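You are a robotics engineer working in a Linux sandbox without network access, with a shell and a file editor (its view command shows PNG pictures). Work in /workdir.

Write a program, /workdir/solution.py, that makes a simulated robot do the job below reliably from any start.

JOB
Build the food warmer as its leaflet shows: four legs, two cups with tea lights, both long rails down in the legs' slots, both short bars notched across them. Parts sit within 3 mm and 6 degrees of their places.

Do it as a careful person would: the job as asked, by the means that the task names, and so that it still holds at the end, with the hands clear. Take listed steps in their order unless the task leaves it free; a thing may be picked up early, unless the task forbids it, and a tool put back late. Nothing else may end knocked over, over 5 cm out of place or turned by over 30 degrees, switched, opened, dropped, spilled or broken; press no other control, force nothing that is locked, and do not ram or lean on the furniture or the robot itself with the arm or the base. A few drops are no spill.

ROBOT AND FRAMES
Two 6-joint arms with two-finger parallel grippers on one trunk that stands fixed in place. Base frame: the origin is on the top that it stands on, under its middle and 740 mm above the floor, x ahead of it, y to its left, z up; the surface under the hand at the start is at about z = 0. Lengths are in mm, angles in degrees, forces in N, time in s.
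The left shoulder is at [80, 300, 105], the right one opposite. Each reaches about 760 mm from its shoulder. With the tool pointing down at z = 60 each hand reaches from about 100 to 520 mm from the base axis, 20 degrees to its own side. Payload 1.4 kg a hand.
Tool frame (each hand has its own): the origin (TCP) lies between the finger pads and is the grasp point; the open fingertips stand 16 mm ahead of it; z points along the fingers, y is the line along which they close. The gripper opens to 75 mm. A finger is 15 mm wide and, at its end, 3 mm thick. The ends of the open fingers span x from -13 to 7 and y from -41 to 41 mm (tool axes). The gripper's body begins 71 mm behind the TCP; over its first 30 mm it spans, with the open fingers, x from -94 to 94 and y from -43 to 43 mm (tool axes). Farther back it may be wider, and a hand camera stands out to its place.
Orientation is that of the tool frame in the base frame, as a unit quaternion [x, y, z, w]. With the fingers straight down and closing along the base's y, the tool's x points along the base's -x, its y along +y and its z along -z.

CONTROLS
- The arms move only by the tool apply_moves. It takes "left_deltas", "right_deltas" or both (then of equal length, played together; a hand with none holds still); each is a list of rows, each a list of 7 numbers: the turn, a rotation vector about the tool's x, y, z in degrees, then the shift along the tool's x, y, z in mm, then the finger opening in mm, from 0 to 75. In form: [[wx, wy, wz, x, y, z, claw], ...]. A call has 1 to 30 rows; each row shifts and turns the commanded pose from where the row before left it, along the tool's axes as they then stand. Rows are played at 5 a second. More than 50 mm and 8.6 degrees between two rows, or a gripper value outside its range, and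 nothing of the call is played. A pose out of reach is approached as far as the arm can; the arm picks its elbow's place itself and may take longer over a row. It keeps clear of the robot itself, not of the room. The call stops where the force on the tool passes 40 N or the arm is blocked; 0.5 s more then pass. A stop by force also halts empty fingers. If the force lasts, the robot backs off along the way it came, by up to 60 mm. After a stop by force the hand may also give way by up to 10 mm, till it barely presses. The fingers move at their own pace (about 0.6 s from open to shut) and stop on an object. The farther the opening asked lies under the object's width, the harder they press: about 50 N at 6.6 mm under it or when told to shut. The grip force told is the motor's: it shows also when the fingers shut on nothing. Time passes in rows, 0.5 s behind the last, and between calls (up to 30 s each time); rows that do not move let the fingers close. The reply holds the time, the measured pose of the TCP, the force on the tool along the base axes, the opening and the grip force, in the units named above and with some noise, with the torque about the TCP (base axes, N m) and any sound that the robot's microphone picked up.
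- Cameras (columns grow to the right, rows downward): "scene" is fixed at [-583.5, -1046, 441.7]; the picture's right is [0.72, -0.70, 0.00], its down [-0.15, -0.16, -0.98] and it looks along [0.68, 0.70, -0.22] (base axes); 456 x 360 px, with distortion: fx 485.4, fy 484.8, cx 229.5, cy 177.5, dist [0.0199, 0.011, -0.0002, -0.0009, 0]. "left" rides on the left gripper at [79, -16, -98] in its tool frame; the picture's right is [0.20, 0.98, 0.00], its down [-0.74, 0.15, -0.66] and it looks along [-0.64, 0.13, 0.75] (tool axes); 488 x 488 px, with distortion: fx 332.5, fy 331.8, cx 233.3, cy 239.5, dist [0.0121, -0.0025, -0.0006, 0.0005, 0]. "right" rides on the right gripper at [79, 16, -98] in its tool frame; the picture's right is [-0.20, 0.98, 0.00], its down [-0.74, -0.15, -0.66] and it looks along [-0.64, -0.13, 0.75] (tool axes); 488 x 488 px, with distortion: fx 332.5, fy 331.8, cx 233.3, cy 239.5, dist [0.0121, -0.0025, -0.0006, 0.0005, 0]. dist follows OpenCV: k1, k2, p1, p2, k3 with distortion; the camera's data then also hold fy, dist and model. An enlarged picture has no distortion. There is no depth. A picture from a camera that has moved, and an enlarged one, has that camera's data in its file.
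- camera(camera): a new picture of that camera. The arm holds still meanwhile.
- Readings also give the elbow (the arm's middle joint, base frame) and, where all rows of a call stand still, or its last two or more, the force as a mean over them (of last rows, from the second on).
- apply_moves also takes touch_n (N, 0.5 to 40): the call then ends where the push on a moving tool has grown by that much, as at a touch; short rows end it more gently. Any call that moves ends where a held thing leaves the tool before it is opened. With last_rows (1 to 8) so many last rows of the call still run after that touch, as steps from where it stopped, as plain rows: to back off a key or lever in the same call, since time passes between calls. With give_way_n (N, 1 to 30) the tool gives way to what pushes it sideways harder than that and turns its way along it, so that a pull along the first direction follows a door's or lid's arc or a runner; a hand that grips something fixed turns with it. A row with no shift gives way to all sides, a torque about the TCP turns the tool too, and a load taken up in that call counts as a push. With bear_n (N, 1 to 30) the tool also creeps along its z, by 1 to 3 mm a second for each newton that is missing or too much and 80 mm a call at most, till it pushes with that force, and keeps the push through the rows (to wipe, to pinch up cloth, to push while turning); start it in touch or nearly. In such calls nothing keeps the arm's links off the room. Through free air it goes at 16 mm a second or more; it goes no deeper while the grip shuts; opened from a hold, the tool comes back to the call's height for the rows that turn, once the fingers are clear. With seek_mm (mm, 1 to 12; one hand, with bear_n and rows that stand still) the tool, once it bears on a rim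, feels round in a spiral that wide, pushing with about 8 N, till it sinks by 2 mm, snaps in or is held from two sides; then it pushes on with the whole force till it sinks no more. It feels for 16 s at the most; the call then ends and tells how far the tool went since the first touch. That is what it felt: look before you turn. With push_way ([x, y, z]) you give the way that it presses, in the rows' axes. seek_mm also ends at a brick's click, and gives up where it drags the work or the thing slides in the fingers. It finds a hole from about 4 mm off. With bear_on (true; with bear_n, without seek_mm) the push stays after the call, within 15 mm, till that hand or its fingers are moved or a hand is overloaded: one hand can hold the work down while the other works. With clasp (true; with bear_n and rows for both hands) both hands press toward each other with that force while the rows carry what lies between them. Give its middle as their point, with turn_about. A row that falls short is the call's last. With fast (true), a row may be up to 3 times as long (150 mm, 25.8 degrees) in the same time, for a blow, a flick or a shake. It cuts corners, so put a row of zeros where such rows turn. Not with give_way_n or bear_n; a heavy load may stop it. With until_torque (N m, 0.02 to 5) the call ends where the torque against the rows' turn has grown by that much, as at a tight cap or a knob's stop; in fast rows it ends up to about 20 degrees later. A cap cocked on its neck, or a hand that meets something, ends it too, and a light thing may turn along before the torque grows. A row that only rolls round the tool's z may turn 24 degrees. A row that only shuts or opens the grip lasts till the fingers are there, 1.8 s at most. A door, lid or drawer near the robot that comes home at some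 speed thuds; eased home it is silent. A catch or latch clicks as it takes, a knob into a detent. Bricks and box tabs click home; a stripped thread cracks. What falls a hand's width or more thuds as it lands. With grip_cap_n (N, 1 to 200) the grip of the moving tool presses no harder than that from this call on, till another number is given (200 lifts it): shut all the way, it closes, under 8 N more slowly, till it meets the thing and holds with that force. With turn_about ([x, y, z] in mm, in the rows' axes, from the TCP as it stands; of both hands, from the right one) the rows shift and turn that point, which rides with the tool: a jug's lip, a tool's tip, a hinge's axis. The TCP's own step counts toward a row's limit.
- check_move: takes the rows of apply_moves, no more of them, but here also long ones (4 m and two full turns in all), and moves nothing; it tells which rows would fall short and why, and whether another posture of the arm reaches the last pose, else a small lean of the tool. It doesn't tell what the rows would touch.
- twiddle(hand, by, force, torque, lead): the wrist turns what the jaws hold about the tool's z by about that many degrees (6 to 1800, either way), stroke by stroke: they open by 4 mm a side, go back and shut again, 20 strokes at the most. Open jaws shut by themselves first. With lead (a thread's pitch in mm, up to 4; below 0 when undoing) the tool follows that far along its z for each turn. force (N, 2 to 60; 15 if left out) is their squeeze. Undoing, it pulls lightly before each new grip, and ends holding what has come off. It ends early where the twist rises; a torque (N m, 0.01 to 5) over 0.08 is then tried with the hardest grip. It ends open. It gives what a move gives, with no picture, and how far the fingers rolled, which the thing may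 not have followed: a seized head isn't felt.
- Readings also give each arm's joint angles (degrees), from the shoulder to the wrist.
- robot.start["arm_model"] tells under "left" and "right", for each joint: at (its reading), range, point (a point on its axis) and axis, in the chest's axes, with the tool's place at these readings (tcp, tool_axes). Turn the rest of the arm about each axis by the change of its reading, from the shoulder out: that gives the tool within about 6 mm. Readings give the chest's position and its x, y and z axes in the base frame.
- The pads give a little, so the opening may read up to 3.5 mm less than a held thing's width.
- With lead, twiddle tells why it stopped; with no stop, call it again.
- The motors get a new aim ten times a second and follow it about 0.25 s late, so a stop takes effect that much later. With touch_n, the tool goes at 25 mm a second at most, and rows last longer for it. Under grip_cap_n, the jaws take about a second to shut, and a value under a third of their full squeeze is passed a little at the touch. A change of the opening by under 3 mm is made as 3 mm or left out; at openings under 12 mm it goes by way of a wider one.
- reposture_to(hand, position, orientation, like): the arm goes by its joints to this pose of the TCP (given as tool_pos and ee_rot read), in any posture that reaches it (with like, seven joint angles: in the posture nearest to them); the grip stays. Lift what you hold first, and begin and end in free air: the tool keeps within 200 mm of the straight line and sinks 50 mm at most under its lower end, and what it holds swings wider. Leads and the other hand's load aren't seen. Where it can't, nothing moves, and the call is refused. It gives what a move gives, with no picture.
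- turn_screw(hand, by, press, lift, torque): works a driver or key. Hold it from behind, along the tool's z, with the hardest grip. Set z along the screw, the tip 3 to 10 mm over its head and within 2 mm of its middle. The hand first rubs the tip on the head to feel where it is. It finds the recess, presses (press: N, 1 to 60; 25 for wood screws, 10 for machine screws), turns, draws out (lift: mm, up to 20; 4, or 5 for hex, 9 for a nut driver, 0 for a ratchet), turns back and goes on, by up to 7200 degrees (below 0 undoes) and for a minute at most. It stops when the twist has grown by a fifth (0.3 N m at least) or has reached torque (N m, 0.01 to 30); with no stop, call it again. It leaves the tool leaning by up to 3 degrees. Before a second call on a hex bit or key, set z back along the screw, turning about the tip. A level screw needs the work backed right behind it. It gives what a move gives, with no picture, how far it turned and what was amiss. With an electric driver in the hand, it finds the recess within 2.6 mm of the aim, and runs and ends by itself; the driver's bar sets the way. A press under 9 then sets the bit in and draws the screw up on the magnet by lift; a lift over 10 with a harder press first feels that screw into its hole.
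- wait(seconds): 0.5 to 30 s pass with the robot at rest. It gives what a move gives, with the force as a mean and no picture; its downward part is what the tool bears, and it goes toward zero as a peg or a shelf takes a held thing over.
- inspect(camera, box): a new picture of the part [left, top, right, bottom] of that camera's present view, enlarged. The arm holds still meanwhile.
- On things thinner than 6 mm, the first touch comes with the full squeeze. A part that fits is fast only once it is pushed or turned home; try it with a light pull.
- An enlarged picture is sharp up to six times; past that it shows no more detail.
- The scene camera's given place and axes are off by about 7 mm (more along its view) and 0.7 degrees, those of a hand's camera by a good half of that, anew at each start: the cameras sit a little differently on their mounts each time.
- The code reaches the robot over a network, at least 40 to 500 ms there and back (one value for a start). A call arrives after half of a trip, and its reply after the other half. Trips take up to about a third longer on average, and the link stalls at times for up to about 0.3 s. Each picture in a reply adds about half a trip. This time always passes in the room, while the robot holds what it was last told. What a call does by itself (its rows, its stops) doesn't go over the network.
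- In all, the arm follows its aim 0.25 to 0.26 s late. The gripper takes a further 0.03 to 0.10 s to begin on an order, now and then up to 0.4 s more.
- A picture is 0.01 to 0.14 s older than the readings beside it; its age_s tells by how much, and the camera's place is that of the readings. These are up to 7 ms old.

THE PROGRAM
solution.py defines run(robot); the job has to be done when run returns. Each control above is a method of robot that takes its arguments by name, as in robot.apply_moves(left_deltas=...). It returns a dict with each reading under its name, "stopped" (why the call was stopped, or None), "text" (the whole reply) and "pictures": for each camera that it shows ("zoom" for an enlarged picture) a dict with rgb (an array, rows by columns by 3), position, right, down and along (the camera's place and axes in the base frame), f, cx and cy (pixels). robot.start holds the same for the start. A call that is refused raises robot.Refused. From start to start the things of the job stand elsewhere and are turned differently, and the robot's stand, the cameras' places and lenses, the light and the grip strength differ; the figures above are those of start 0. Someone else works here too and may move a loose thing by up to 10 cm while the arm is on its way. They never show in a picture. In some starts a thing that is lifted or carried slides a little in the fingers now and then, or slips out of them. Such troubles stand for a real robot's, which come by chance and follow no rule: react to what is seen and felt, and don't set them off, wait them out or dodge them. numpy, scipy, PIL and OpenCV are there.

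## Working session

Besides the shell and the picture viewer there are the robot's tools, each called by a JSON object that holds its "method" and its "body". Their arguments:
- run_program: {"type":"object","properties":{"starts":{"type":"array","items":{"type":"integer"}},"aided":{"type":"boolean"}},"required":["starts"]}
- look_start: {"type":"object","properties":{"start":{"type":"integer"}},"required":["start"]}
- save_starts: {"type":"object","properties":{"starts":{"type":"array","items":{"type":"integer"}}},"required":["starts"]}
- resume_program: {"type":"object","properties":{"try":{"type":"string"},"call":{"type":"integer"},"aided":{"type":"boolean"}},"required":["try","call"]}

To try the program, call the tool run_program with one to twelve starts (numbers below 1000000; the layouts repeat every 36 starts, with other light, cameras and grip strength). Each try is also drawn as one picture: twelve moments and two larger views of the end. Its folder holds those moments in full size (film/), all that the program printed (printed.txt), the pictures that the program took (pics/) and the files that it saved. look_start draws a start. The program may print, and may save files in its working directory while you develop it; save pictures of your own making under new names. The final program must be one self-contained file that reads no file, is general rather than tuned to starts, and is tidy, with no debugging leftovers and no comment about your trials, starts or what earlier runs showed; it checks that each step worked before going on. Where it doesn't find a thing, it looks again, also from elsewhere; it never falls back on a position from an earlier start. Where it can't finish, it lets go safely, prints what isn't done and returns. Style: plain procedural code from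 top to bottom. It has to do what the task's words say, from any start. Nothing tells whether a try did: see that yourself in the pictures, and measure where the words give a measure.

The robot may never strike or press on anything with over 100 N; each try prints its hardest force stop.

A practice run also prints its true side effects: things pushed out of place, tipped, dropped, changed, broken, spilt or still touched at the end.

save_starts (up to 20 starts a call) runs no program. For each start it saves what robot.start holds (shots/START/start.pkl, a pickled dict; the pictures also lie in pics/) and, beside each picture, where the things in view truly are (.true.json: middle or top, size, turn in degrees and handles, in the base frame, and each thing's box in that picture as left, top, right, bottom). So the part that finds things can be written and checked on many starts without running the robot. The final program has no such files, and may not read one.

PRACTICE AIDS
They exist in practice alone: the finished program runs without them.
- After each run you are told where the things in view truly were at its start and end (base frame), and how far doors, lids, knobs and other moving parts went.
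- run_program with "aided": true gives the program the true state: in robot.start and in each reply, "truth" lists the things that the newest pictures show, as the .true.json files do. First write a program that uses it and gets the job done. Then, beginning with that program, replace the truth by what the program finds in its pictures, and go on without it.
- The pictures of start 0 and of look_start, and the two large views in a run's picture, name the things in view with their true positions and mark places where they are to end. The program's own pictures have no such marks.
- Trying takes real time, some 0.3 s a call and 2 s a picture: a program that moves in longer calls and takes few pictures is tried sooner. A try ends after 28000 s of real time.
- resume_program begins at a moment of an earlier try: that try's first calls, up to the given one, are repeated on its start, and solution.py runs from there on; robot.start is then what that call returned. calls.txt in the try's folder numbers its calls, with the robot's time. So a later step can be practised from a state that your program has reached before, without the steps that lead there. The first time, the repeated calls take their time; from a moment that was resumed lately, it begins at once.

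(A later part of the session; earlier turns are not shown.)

```bash
cd /workdir; cat src/d_arm.py src/h_move.py
```

```text
# ---------------------------------------------------------------- readings and calibration

BACKLASH = np.array([0.16, 0.03, 0.03, 0.07, 0.1, 0.1])
DRAG, SAG = np.array([0.5, 1.4, 1.1, 1.2, 1.05, 0.75]), np.array([0, -0.3, -0.25, 0, 0, 0])
LOAD_SAG = {kind: np.array([0, -1, -1, -1, 0, 0]) * sag for kind, sag in dict(cup=0, light=0, leg=0.45, rail=0.65, bar=0.45).items()}
ARM_DOUBT = [4, 4, 2, 0.6, 0.6, 0.01] + [1.5] * 6 + [0.7] * 3 + [0.2] * 3


def track(hand, pose):
    """Keeps the joint angles for a reading of the tool's pose, and the play that their change has taken up."""
    joints = inverse(hand, pose)
    play_left = state["play"][hand] - joints + state["joints"].get(hand, joints)
    state["joints"][hand], state["play"][hand] = joints, play_left.clip(-BACKLASH, BACKLASH)


def angles(hand):
    """The joint readings, corrected for the play that has been taken up."""
    return state["joints"][hand] + state["play"][hand]


def note(reply):
    """Keeps the readings of a reply."""
    for hand in SIDE:
        pose = shift(*reply[hand + "_tool_pos"])
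        pose[:3, :3] = Rotation.from_quat(reply[hand + "_ee_rot"]).as_matrix()
        track(hand, pose)
        state["opening"][hand] = reply[hand + "_opening"]
    dbg.noted(reply)  #DBG
    return reply


def camera_pose(picture):
    pose = shift(*picture["position"])
    pose[:3, :3] = Rotation.from_matrix(np.c_[picture["right"], picture["down"], picture["along"]]).as_matrix()
    return pose


def arm_errors(hand, errors=None):
    """How an arm's foot, joints and tool lie off their readings, out of the vector of all that is calibrated."""
    errors = state["errors"] if errors is None else errors
    foot, offsets, tool = np.split(errors[:18] if hand == "left" else errors[18:36], 3)
    origin = shift(60, 300 * SIDE[hand], 0)
    return origin @ twist(foot) @ inv(origin), offsets, twist(tool)


def true_pose(hand, joints=None, errors=None):
    """Where the tool truly is at these readings, or now."""
    foot, offsets, tool = arm_errors(hand, errors)
    return foot @ forward(hand, (angles(hand) if joints is None else joints) + offsets) @ tool


def readings_for(hand, pose):
    """What the joints read when the tool truly is at this pose."""
    foot, offsets, tool = arm_errors(hand)
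    return inverse(hand, inv(foot) @ pose @ inv(tool)) - offsets


def base_pose(errors=None):
    x, y, yaw = (state["errors"] if errors is None else errors)[36:]
    return shift(x, y, 0) @ turn(2, yaw)


def begin(robot):
    state.clear()
    state.update(robot=robot, random=np.random.default_rng(0), parts=[], fixtures=[], racks=[], held={}, last_seen={},
                 given_up=[], tried=[], adrift=set(), joints={}, opening={}, errors=np.zeros(39), doubts=np.diag(np.square(ARM_DOUBT * 2 + [0] * 3)))
    for name, value in dict(play=np.zeros(6), sag=SAG, drag=DRAG, claw=75.0).items():
        state[name] = dict.fromkeys(SIDE, value)
    note(robot.start)
    mounts = {hand: inv(true_pose(hand)) @ camera_pose(robot.start["pictures"][hand]) for hand in SIDE}
    state.update(aim=dict(state["joints"]), mount=dict(mounts), given_mount=mounts)


def photo(hand):
    return make_view(state["robot"].camera(camera=hand)["pictures"][hand], hand)


def close_up(view, points, margin=12):
    """An enlarged picture of the part of a view that holds these points."""
    size = view["rgb"].shape[0]
    uv = pixels(view, np.asarray(points, float)).clip(0, size)
    half = np.clip(np.ptp(uv, axis=0).max() / 2 + margin, size / 10, size / 2 - 1)
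    middle = ((uv.min(0) + uv.max(0)) / 2).clip(half + 0.5, size - half - 0.5)
    reply = state["robot"].inspect(camera=view["hand"], box=np.r_[middle - half, middle + half].round(1).tolist())
    return make_view(reply["pictures"]["zoom"], view["hand"])


def calibrate_mount(hand, views):
    """Finds where a hand's camera sits from how it sees the fingers against the brightest backgrounds."""
    views = sorted(views, key=lambda view: -np.percentile(view["rgb"][150:300], 35))[:5]
    tool, mount = views[0]["tool"], state["mount"][hand]
    views = [dict(view, pose=tool @ mount, gripper=[]) for view in views]
    seen, _, share = fit(views, finger_shape(views[0]["opening"]), [tool], doubt((3.5, 3.5, 3.5, 0.3, 0.3, 0.3), mount))
    if share > 0.4:
        state["mount"][hand] = inv(seen) @ tool @ mount


def base_sighting(view, errors):
    return inv(true_pose(view["hand"], view["joints"], errors) @ state["mount"][view["hand"]]) @ base_pose(errors)


def sighting_model(view, errors):
    """Where the base should be in the camera's frame, and how that changes with each calibrated number."""
    expected = base_sighting(view, errors)
    changed = np.array([base_sighting(view, errors + 0.01 * row) for row in np.eye(39)])
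    return expected, untwist(inv(expected) @ changed).T / 0.01


def play_doubt(view, pose):
    """What the play in the joints leaves open about a thing at this pose."""
    return doubt((0.6, 0.6, 0.6, 0.2, 0.2, 0.2), inv(pose) @ view["tool"])


def base_doubt(view):
    slopes = sighting_model(view, state["errors"])[1]
    return slopes @ state["doubts"] @ slopes.T + play_doubt(view, base_pose())


def learn_from_base(view, seen, covariance):
    """One step of an iterated Kalman filter for the arm's errors and the base's place."""
    measured, noise = inv(view["pose"]) @ seen, 4 * covariance + play_doubt(view, seen)
    before = errors = state["errors"]
    for _ in range(3):
        expected, slopes = sighting_model(view, errors)
        gain = state["doubts"] @ slopes.T @ inv(slopes @ state["doubts"] @ slopes.T + noise)
        errors = before + gain @ (untwist(inv(expected) @ measured) + slopes @ (errors - before))
    state.update(errors=errors, doubts=state["doubts"] - gain @ slopes @ state["doubts"])


# ---------------------------------------------------------------- moving

JOINT_SETS = np.array(list(itertools.product((0, 1), repeat=6)))[1:]
SCATTER = np.array([0.12, 0.2, 0.28, 0.2, 0.13, 0.15])


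def between(hand, start, end, stride):
    """Joint angles from start to end, in rows of at most that length."""
    poses = forward(hand, np.linspace(start, end, 11))
    steps = untwist(inv(poses[:-1]) @ poses[1:])
    count = max(norm(steps[:, :3], axis=1).max() / stride, norm(steps[:, 3:], axis=1).max() / 8) * 10
    return list(np.linspace(start, end, int(count) + 2)[1:])


def play(hand, path, claw=None, rest=0, **options):
    """Leads an arm's aim through a list of joint angles and then rests for some rows."""
    claw = state["claw"][hand] = state["claw"][hand] if claw is None else float(np.clip(claw, 0, 75))
    aims = [state["aim"][hand]]
    for joints in path:
        aims += between(hand, aims[-1], np.clip(joints, LOWEST, HIGHEST), 40)
    aims += aims[-1:] * rest
    poses = forward(hand, np.array(aims))
    rows = [[*step[3:], *step[:3], claw] for step in untwist(inv(poses[:-1]) @ poses[1:]).tolist()]
    for first in range(0, len(rows), 30):
        state["aim"][hand] = aims[min(first + 30, len(rows))]
        reply = note(state["robot"].apply_moves(**{hand + "_deltas": rows[first:first + 30]}, **options))
        if reply["stopped"] or "out of reach" in reply["text"] or np.abs(state["aim"][hand] - state["joints"][hand]).max() > 15:
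            state["aim"][hand], state["sag"][hand] = state["joints"][hand], SAG
            state["adrift"].add(hand)
            raise RuntimeError(f"the {hand} arm did not get through: {reply['stopped'] or 'it fell short'}")


def sag_and_drag(hand, joints):
    """For each row of joint angles: how far the aim has to lie off to bear the weight, and how much more to overcome friction."""
    reach = np.mean([norm(frame[:, :2, 3] - (60, 300 * SIDE[hand]), axis=1) for frame in links(hand, joints)[:3]], 0)
    strain = 1 + np.outer(reach / 350 - 0.73, np.eye(6)[1])
    load = LOAD_SAG[state["held"][hand]["kind"]] if hand in state["held"] else 0
    return (state["sag"][hand] + load) * strain, state["drag"][hand] * strain


def lead(hand, path, free=True, rest=2, **options):
    """Takes the joints through these angles. The aim runs ahead of each moving joint by what its friction takes,
    and in free air that amount is learnt from where the joint comes to rest."""
    start, path = state["joints"][hand], np.r_[[angles(hand)], path]
    sag, drag = sag_and_drag(hand, path)
    moving, ways = np.ptp(path, axis=0) > 0.04, np.sign(np.diff(path, axis=0))
    resting = start + sag[0] + np.clip(state["aim"][hand] - start - sag[0], -0.6 * drag[0], 0.6 * drag[0])
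    aims = np.r_[[start + sag[0] + 0.8 * ways[0] * drag[0]], path[1:] + sag[1:] + ways * (drag[1:] + BACKLASH)]
    play(hand, np.where(moving, aims, resting), rest=rest, **options)
    dbg.led(hand, path, moving, ways[-1], free)  #DBG
    if free:
        stuck = np.abs(state["joints"][hand] - start) < 0.3 * np.abs(path[-1] - path[0])
        miss = (state["aim"][hand] - state["joints"][hand] - sag[-1] - ways[-1] * (drag[-1] - 0.2 * stuck)) * moving
        state["sag"][hand] = np.clip(state["sag"][hand] + 0.3 * miss.clip(-1, 1), SAG - 2, SAG + 2)
        state["drag"][hand] = np.clip(state["drag"][hand] + 0.1 * miss * ways[-1], 0.6 * DRAG, 1.5 * DRAG)


def glide(hand, target, stride=10, **options):
    """Moves the tool straight to a pose."""
    start = true_pose(hand)
    step = untwist(inv(start) @ target)
    path = readings_for(hand, start @ twist(np.linspace(0, 1, int(norm(step[:3]) / stride) + 2)[:, None] * step))
    lead(hand, path[1:], **options)


def slopes_of(hand, joints, carried):
    """How a frame that the tool carries moves in its own axes for one degree of each joint."""
    poses = true_pose(hand, joints + np.r_[np.zeros((1, 6)), 0.1 * np.eye(6)]) @ carried
    return untwist(inv(poses[0]) @ poses[1:]).T / 0.1


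def settle(hand, goal, weights, tries=16):
    """Brings the joints so near to a goal that the weighted error is about one, unless something is in the way. Each joint
    that moves adds some scatter, so each step takes the set of joints that promises most, or all where none promises much."""
    square, sag = weights.T @ weights, state["sag"][hand]
    for tried in range(tries):
        error = weights @ (goal - angles(hand))
        if norm(error) < 1 + 0.5 * tried / tries:
            break
        steps = np.array([np.linalg.solve(square * np.outer(used, used) + 0.02 * np.eye(6), used * (error @ weights))
                          for used in JOINT_SETS])
        costs = norm(error - steps @ weights.T, axis=1) ** 2 + (JOINT_SETS * SCATTER ** 2 + 0.02 * steps ** 2) @ np.diag(square)
        in_vain = costs.min() > max(0.75 * error @ error, 1.7) and tried < tries / 2
        lead(hand, [angles(hand) + steps[-1 if in_vain else costs.argmin()]])
        if np.abs(state["sag"][hand] - sag).max() > 1:
            state["sag"][hand] = sag
            dbg.say("BLOCKED", hand)  #DBG
            break
    dbg.say("settle", tried, weights @ (goal - angles(hand)))  #DBG


def load_balls(hand, opening):
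    """Balls that fill a hand and what it holds."""
    balls = hand_balls(hand, opening)
    if hand in state["held"]:
        part = state["held"][hand]
        balls = np.r_[balls, part_balls(part["kind"], part["in_hand"])]
    return balls


def travel(hand, goal, claw=None):
    """Takes an arm up, across and down to these joint angles, by the lowest way that is well clear of everything."""
    balls, blocks = load_balls(hand, max(state["opening"][hand], claw or 0)), obstacles(hand)
    ladders, heights = [raised(hand, joints, np.arange(0, 300, 15)) for joints in (angles(hand), goal)], []
    for ladder in ladders:
        gaps, lows = clearance(hand, ladder, balls, blocks)
        heights.append(lows.min(1)[np.minimum.accumulate(gaps) > min(gaps[0], 10) - 15])
    routes = []
    for fold, level in itertools.product((False, True), range(45, 260, 25)):
        up, down = (ladder[:np.argmax(height >= min(level, height.max())) + 1] for ladder, height in zip(ladders, heights))
        corners = [up[-1]] + [np.r_[end[-1][0], mirrored(hand, (0, *FOLDED))[1:]] for end in (up, down) if fold] + [down[-1]]
        gaps, lows = clearance(hand, np.concatenate([np.linspace(a, b, 16) for a, b in zip(corners, corners[1:])]), balls, blocks)
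        routes.append((min(gaps.min(), lows.min(), 30), up[1:], corners[1:], down[-2::-1]))
        if routes[-1][0] == 30:
            break
    gap, up, across, down = max(routes, key=lambda route: route[0])
    dbg.say("travel", hand, "gap", gap, len(up), len(across), len(down), goal)  #DBG
    if len(up):
        lead(hand, up, free=False, rest=0)
    lead(hand, across, free=False, claw=claw)
    if len(down):
        lead(hand, down)


def parked(hand):
    return mirrored(hand, (60, *STRETCHED))


def park(hand):
    if hand in state["adrift"] or np.abs(angles(hand) - parked(hand)).max() > 5:
        travel(hand, parked(hand))
        anchor(hand)


def anchor(hand):
    """Ties the aim of a parked arm to the robot's own, since rows only ever tell changes."""
    pose = forward(hand, parked(hand))
    state["adrift"].discard(hand)
    try:
        note(state["robot"].reposture_to(hand=hand, position=pose[:3, 3].tolist(),
                                         orientation=Rotation.from_matrix(pose[:3, :3]).as_quat().tolist()))
        state["aim"][hand], state["sag"][hand] = parked(hand), SAG
    except state["robot"].Refused:
        play(hand, [parked(hand)])


def viewpoints(hand, target, near, far, count, floor=40, across=None):
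    """Up to so many different postures from which a hand's camera sees a point from about so far:
    from above, or at a slant across a given direction."""
    tilt, lean, roll, reach = state["random"].uniform((-15, -45, -130, near), (60, 45, 130, far), (4000, 4)).T
    swing = np.degrees(np.arctan2(target[1] - 300 * SIDE[hand], target[0] - 60))
    turns = turn(2, swing) @ turn(1, -tilt) @ turn(0, lean) @ turn(2, roll) @ TOOL_DOWN
    sights = at(turns @ state["mount"][hand], reach[:, None, None] * unit(np.array([0, -0.35, 1])))[:, 0]
    joints = readings_for(hand, shift(*(target - sights).T) @ turns)
    rays = unit(sights - (turns @ state["mount"][hand])[:, :3, 3])
    slant = np.degrees(np.arccos(-rays[:, 2]))
    costs = (reach - near) / 100 + ((slant / 45) ** 2 if across is None else (slant / 15 - 3) ** 2 + 12 * (rays @ across) ** 2)
    good = (joint_room(joints) > 5) & (slant < 60)
    good &= np.cumsum(good) < 600
    if good.any():
        gaps, lows = clearance(hand, joints[good], load_balls(hand, 75), obstacles(hand))
        good[good] = (gaps > 35) & (lows.min(1) > floor)
    joints, costs, chosen = joints[good], costs[good], []
    while len(chosen) < min(count, len(joints)):
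        apart = np.min([norm(joints - other, axis=1) for other in chosen] + [np.full(len(joints), 120)], axis=0)
        chosen.append(joints[np.argmax(apart / 30 - costs)])
    return chosen
```

```bash
cd /workdir; cat src/i_look.py src/e_room.py; cat tools/t36.py
```

```text
# ---------------------------------------------------------------- looking

FOLDED, STRETCHED = (-36, 8, 81, -24, -108), (-12, -18, 76, -36, -108)
SWEEP = [(swing, *STRETCHED) for swing in (-25, 5, 35, 65, 95)] + [(swing, *FOLDED) for swing in (125, 90, 55, 20, -15, -48)]
# Poses in which a part may be taken for what it seemed to be.
ALIKE = {kind: [np.eye(4), shift(0, 0, SIZE[kind][2]) @ turn(0, 180)] for kind in GATES}
ALIKE["leg"] += [pose @ turn(2, 90) for pose in ALIKE["leg"]]
# The share of its edges by which a part is known.
ENOUGH = dict(cup=0.42, light=0.3, leg=0.4, rail=0.42, bar=0.42)


def mirrored(hand, joints):
    return np.array(joints, float) * (1 if hand == "left" else np.array([-1, 1, 1, 1, -1, -1]))


def rise(hand):
    """Lifts a hand straight up out of unknown surroundings, and parks it."""
    play(hand, raised(hand, angles(hand), np.arange(20, max(290 - true_pose(hand)[2, 3], 21), 30)))
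    play(hand, [parked(hand)])
    anchor(hand)


def sweep(hand, openings):
    """Pictures from high above of all that lies around an arm. The fingers hide other spots as their opening changes."""
    park(hand)
    views = []
    for posture, claw in zip(SWEEP, itertools.cycle(openings)):
        play(hand, [mirrored(hand, posture)], None if hand in state["held"] else claw, rest=3)
        views.append(photo(hand))
    play(hand, [parked(hand)])
    return views


def on_warmer():
    return [part for part in state["parts"] if "place" in part]


def warmer_shape(apart_from=None):
    """The shape of the base with all that sits in it."""
    edges, solids = [SHAPES["base"][0]], list(SHAPES["base"][1])
    for part in on_warmer():
        if part is not apart_from:
            own, pose = SHAPES[part["kind"]][0], part["on_base"]
            edges.append(np.c_[at(pose, own[:, :3]), at(pose, own[:, 3:6]), own[:, 6], own[:, 7:] @ pose[:3, :3].T])
            solids += placed(SHAPES[part["kind"]][1], pose)
    return np.concatenate(edges), solids


def solids_near(point, apart_from=None):
    """The solids of base, parts and holding fingers that may hide something at this point."""
    near = [(part["kind"], pose_of(part)) for part in state["parts"] if part is not apart_from] + [("base", base_pose())]
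    solids = [solid for kind, pose in near if distance(point, part_block(kind, pose)) < 130 for solid in placed(SHAPES[kind][1], pose)]
    return solids + [solid for hand in state["held"] for solid in placed(finger_shape(state["opening"][hand])[1], true_pose(hand))]


def see_base(views, others=(), apart_from=None):
    """Where the base lies as judged from the arm's present posture, or None. The calibration learns from it."""
    fits = []
    for widening in (1, 9):
        fits.append(fit(views, warmer_shape(apart_from), [base_pose()], widening * base_doubt(views[0]), others))
        if fits[0][2] > 0.55:
            break
    seen, covariance, share = max(fits, key=lambda result: result[2])
    if share < 0.35:
        return None
    in_camera = inv(views[0]["pose"]) @ seen
    learn_from_base(views[0], seen, covariance)
    return [locate_view(view) for view in views][0]["pose"] @ in_camera


def find_base(views):
    """Looks for the base anywhere in these views, and tells whether it was found."""
    before = state["errors"][36:].copy(), state["doubts"].copy()
    for _, patch in patches(from_above(views, (DARK, GREY), (13,)), 112, 80)[:4]:
        state["errors"][36:] = *patch[:2, 3], before[0][2] + (yaw_of(patch) - before[0][2] + 90) % 180 - 90
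        state["doubts"][36:], state["doubts"][:, 36:] = 0, 0
        state["doubts"][36:, 36:] = np.diag([15, 15, 4]) ** 2
        if any(see_base([view]) is not None for view in best_views(views, "base", base_pose())[:3]):
            return True
    state["errors"][36:], state["doubts"] = before
    return False


def look_from(hand, postures):
    views = []
    for joints in postures:
        travel(hand, joints)
        views.append(photo(hand))
    return views


def calibrate(hand, views):
    """Learns an arm's errors from the base, seen in the given views and from further postures."""
    for view in best_views(views, "base", base_pose())[:4]:
        see_base([locate_view(view)])
    target = base_pose()[:3, 3]
    for joints in viewpoints(hand, target, 240, 480, 6, floor=150) or viewpoints(hand, target, 480, 700, 4, floor=150):
        views += look_from(hand, [joints])
        see_base(views[-1:])
    park(hand)


def survey():
    """Calibrates both arms and finds the base, the parts and what else stands around."""
    for hand in SIDE:
        rise(hand)
    views = {hand: sweep(hand, (75, 75, 10)) for hand in SIDE}
    for hand in SIDE:
        calibrate_mount(hand, [view for view in views[hand] if view["opening"] > 70])
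        views[hand] = [locate_view(view) for view in views[hand]]
    if not any(find_base(views[hand] or sweep(hand, (10, 75))) for hand in SIDE):
        raise RuntimeError("the base was not found")
    state["fixtures"] = leaflet_blocks(views["left"] + views["right"])
    for hand in SIDE:
        calibrate(hand, views[hand])
    views = [locate_view(view) for hand in SIDE for view in views[hand]]
    for kind in GATES:
        find(kind, views, strays=False)
    dbg.parts()  #DBG
    state["racks"] = [block(shift(*part["pose"][:2, 3], 0) @ turn(2, yaw_of(part["pose"])), 24, 24, 28) for part in loose("leg")
                      if tilt_of(part["pose"]) < 20]
    edge_y = min(at(part["pose"], [(x * SIZE[part["kind"]][0], 0, 0) for x in (1, -1)])[:, 1].min() for part in state["parts"]) - 65
    state["fixtures"] = leaflet_blocks(views) + [block(shift(500, edge_y - 300, 0), 170, 300, 215),
                                                 block(shift(300, edge_y - 300, 0), 100, 300, 80)]
    dbg.keep(views)  #DBG


def seen_points(view, kind, pose):
    return at(pose, edge_points(view, SHAPES[kind], pose, view["gripper"], 4)[0])


def look_at(hand, kind, pose):
    """A picture, and an enlarged one of the part at this pose and of what lies just under it."""
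    view = photo(hand)
    points = seen_points(view, kind, pose)
    return [view] + ([close_up(view, np.r_[points, points - (0, 0, 10)], 16)] if len(points) else [])


def lengthwise(kind, pose, step):
    """Guesses along a long part, since a fit does not slide far that way."""
    return list(pose @ shift(step * np.array([0, -1, 1, -2, 2, -3, 3] if SIZE[kind][0] > 50 else [0]), 0, 0))


def sight(hand, part, spread):
    """Measures a loose part that should be in sight, within about so many mm of where it was.
    A slim part is taken not to stand on its head, and a thin one not to lean by itself."""
    kind, pose = part["kind"], part["pose"]
    others, guesses = solids_near(middle(kind, pose), part), lengthwise(kind, pose, 2 + spread / 3)
    view = photo(hand)
    yaw = 0.1 if SIZE[kind][3] else spread * min(30 / SIZE[kind][0], 1)
    roll = 0.4 if kind in ("rail", "bar") and tilt_of(pose) < 10 else 1.5
    frame = inv(pose) @ shift(*middle(kind, pose)) @ turn(2, yaw_of(pose) if kind in ("rail", "bar") else 0)
    covariance = doubt((spread / len(guesses) ** 0.5, spread, spread / 2, roll, 1.5, yaw), frame)
    pose, _, share = fit([view], SHAPES[kind], guesses, covariance, others)
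    points = seen_points(view, kind, pose)
    if len(points):
        guesses = [alike for alike in pose @ np.array(ALIKE[kind]) if SIZE[kind][3] or tilt_of(alike) < 140]
        covariance = doubt((1.5, 1.5, 2, roll, 1.5, min(yaw, 3)), frame)
        pose, _, share = fit([view, close_up(view, points)], SHAPES[kind], guesses, covariance, others)
    dbg.say("sight", share, dbg.off(kind, pose))  #DBG
    if share < ENOUGH[kind]:
        forget(part)
        raise RuntimeError(f"a {kind} is no longer where it was")
    part["pose"] = pose


def forget(part):
    """Drops a part from the list unless it is held, and remembers where to look for it."""
    if all(part is not held for held in state["held"].values()):
        state["last_seen"][part["kind"]] = middle(part["kind"], part["pose"])
        state["given_up"].append((part["kind"], middle(part["kind"], part["pose"])))
        state["parts"] = [other for other in state["parts"] if other is not part]


def see_held(hand, views):
    """Measures how the part lies in the hand. It can only have slid and turned between the pads."""
    part = state["held"][hand]
    kind, tool = part["kind"], views[0]["tool"]
    views = [dict(view, pose=views[0]["pose"], gripper=views[0]["gripper"]) for view in views]
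    pads, gripped = tool @ shift(*PAD), shift(*-PAD) @ inv(part["grasp"])
    x, _, z, _, angle, _ = untwist(shift(*-PAD - part["bias"]) @ part["in_hand"] @ inv(gripped))
    slid, others = shift(x, 0, z) @ turn(1, angle) @ gripped, solids_near(tool[:3, 3], part)
    pose, _, share = fit(views, HELD_SHAPES[kind], [pads @ slid], doubt((1.5, 0.3, 1.5, 0.4, 2, 0.4), inv(slid)), others)
    if share < 0.68:
        down = -pads[2, :3] * (1, 0, 1)
        guesses = [pads @ shift(*way * down) @ turn(1, angle) @ slid for way in (0, 12, 24) for angle in (0, -18, 18)]
        moved, _, moved_share = fit(views, HELD_SHAPES[kind], guesses + lengthwise(kind, pose, 4),
                                    doubt((4, 0.3, 5, 0.4, 8, 0.4), inv(slid)), others)
        if moved_share > share + 0.04:
            pose, share = moved, moved_share
            dbg.say("SLID", kind, share, untwist(inv(pads) @ pose @ inv(gripped)))  #DBG
    if share < 0.45:
        raise RuntimeError(f"the {kind} has moved in the hand")
    part["in_hand"] = shift(*part["bias"]) @ inv(tool) @ pose


def measure(hand):
    """Measures the held part, and gives the pose of the base under it."""
    part = state["held"][hand]
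    for _ in range(2):
        views = look_at(hand, part["kind"], pose_of(part))
        see_held(hand, views)
        base = see_base(views, placed(SHAPES[part["kind"]][1], pose_of(part)))
        if base is not None:
            return base
    state["last_seen"]["base"] = base_pose()[:3, 3]
    raise RuntimeError("the base is no longer where it was")


def look_for(kind):
    """Looks for a thing around where it was last seen, and then everywhere."""
    spot = state["last_seen"].pop(kind, base_pose()[:3, 3]) * (1, 1, 0)
    views = []
    for hand, everywhere in itertools.product(sorted(SIDE, key=lambda hand: -SIDE[hand] * spot[1]), (False, True)):
        park(OTHER[hand])
        views += sweep(hand, (10, 75, 75)) if everywhere else look_from(hand, viewpoints(hand, spot, 240, 450, 4, floor=150))
        dbg.looked(kind, views)  #DBG
        if kind == "base" and views and find_base(views):
            return
        if kind != "base":
            find(kind, [locate_view(view) for view in views], strays=True)
            dbg.parts()  #DBG
            if not missing(kind):
                return


# ---------------------------------------------------------------- keeping clear

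SIZE = dict(base=(112, 80, 13, 0), cup=(0, 0, 20, 23.5), light=(0, 0, 24, 19), leg=(9, 9, 88, 0),
            rail=(112, 3, 24, 0), bar=(80, 3, 24, 0))
BODY_BALLS = 37


def block(pose, half_x, half_y, height, radius=0):
    """An obstacle that stands on a pose: a box, grown sideways by a radius."""
    return inv(pose @ shift(0, 0, height / 2)), np.array([half_x, half_y, height / 2]), radius


def part_block(kind, pose):
    return block(pose, *SIZE[kind])


def distance(points, obstacle):
    frame, half, radius = obstacle
    x, y, z = np.moveaxis(np.maximum(np.abs(at(frame, points)) - half, 0), -1, 0)
    return np.hypot(np.maximum(np.hypot(x, y) - radius, 0), z)


def hand_balls(hand, opening):
    """Balls (x, y, z, radius) that fill the fingers, the gripper and its camera, in the tool frame."""
    balls = [(x, y, -71, 10) for x in np.linspace(-86, 0, 6) for y in np.linspace(-34, 34, 5)]
    balls += [(-44, 0, z, 32) for z in (-100, -130, -160)] + [(x, -8 * SIDE[hand], -118, 12) for x in (10, 30, 50)]
    balls.append((86, -16 * SIDE[hand], -112, 26))
    for z, back, radius in ((14.5, -13, 1.5), (9, -18, 2), (3, -23, 2.7), (-4, -29, 3.5), (-12, -35, 4.7), (-22, -46, 6.5),
                            (-34, -60, 9), (-50, -94, 11.5)):
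        for x in np.linspace(back + radius, 7.5 - radius, 6):
            balls += [(x, s * (opening / 2 + radius), z, radius) for s in (1, -1)]
    return np.array(balls)


def part_balls(kind, pose):
    half_x, half_y, height, radius = SIZE[kind]
    flat = rim(radius - 8, 0, 8)[:, :2] if radius else [(x, 0) for x in np.linspace(half_y - half_x, half_x - half_y, half_x // 4)]
    size = 8 if radius else half_y
    points = [(x, y, z) for x, y in flat for z in np.linspace(size, height - size, height // 10)]
    return np.c_[at(pose, points), np.full(len(points), size)]


def arm_balls(hand, joints):
    """Balls along an arm's links, from the middle of the upper arm to the wrist, for each row of joint angles."""
    elbow, wrist, root, _ = links(hand, joints)
    points = np.concatenate([at(elbow, [(0, 0, -100), (0, 0, -50), (0, 0, 0)]),
                             at(elbow, [(x, 0, 60) for x in (50, 100, 150, 200, 245)]),
                             at(root, [(-40, 0, 30), (0, 0, 0), (0, 0, 55)])], -2)
    return points, np.full(points.shape[-2], 42)


def clearance(hand, joints, balls, obstacles):
    """For each row of joint readings: how far arm and balls stay from the obstacles, and how low each ball gets."""
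    foot, offsets, _ = arm_errors(hand)
    arm, sizes = arm_balls(hand, joints + offsets)
    points = np.concatenate([at(true_pose(hand, joints), balls[:, :3]), at(foot, arm)], 1)
    sizes = np.r_[balls[:, 3], sizes]
    gaps = np.full(len(joints), 100.0)
    middle = points[:, :len(balls)].mean(1)
    reach = (norm(points[0, :len(balls)] - middle[0], axis=1) + balls[:, 3]).max()
    for obstacle in obstacles:
        gaps = np.minimum(gaps, (distance(points[:, len(balls):], obstacle) - sizes[len(balls):]).min(1))
        near = distance(middle, obstacle) < reach + 30
        gaps[near] = np.minimum(gaps[near], (distance(points[near], obstacle) - sizes).min(1))
    return gaps, (points[..., 2] - sizes)[:, :len(balls)]


def raised(hand, joints, heights):
    """The joint angles with the tool higher by each of these heights, leaning outward where the wrist needs it."""
    poses = shift(0, 0, np.asarray(heights, float)) @ forward(hand, joints)
    for _ in range(5):
        angles = inverse(hand, poses)
        lean = 0.45 * np.maximum(angles[:, 3] - max(HIGHEST[3] - 3, joints[3]), 0)
        poses[:, :3, :3] = (turn(2, angles[:, 0]) @ turn(1, -lean) @ turn(2, -angles[:, 0]) @ poses)[:, :3, :3]
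    return inverse(hand, poses).clip(LOWEST, HIGHEST)
from sv import *
import re
np.set_printoptions(precision=0,suppress=True,linewidth=170)
R=[]
for d in sorted(glob.glob('runs/02[67]_start*')):
    e=None; L=pickle.load(open(d+'/log.pkl','rb'))['log']; byc={x['call']:x for x in L}; rows=[]
    for l in open(d+'/dbg.txt'):
        m=re.search(r'sight \S+ \w+\(.*\) e\[(.*?)\]',l)
        if m: e=np.array(m[1].split(),float)
        if 'gripped' in l and e is not None and norm(e)<40:
            c=int(l[1:l.index(' ',3)].strip()); f=d+'/ck/%04d.pkl'%(c+1)
            if os.path.exists(f):
                state.clear(); state.update(pickle.load(open(f,'rb'))['state'])
                if not state['held']: continue
                h=list(state['held'])[0]; q=byc[c]['q'][h]; T,F=true_pose(h,q),forward(h,q); dd=T[:3,3]-F[:3,3]
                Rz=turn(2,q[0])[:3,:3]; rot=untwist(T@inv(F))[3:]@Rz
                rows.append((h,dd@Rz,e@Rz,rot,q))
    for h in SIDE:
        r=[x for x in rows if x[0]==h]
        if r:
            dm,em,ro=(np.mean([x[i] for x in r],0) for i in (1,2,3)); R.append((dm,em,ro))
            print(d[5:],h[0],len(r),'model',dm,'e',em,'real',dm-em,'sd',np.std([x[1]-x[2] for x in r],0),'rot',ro.round(1).tolist())
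R=np.array(R); print('rms model',np.sqrt((R[:,0]**2).mean(0)),'e',np.sqrt((R[:,1]**2).mean(0)),'real',np.sqrt(((R[:,0]-R[:,1])**2).mean(0)),'mean real',(R[:,0]-R[:,1]).mean(0))
```

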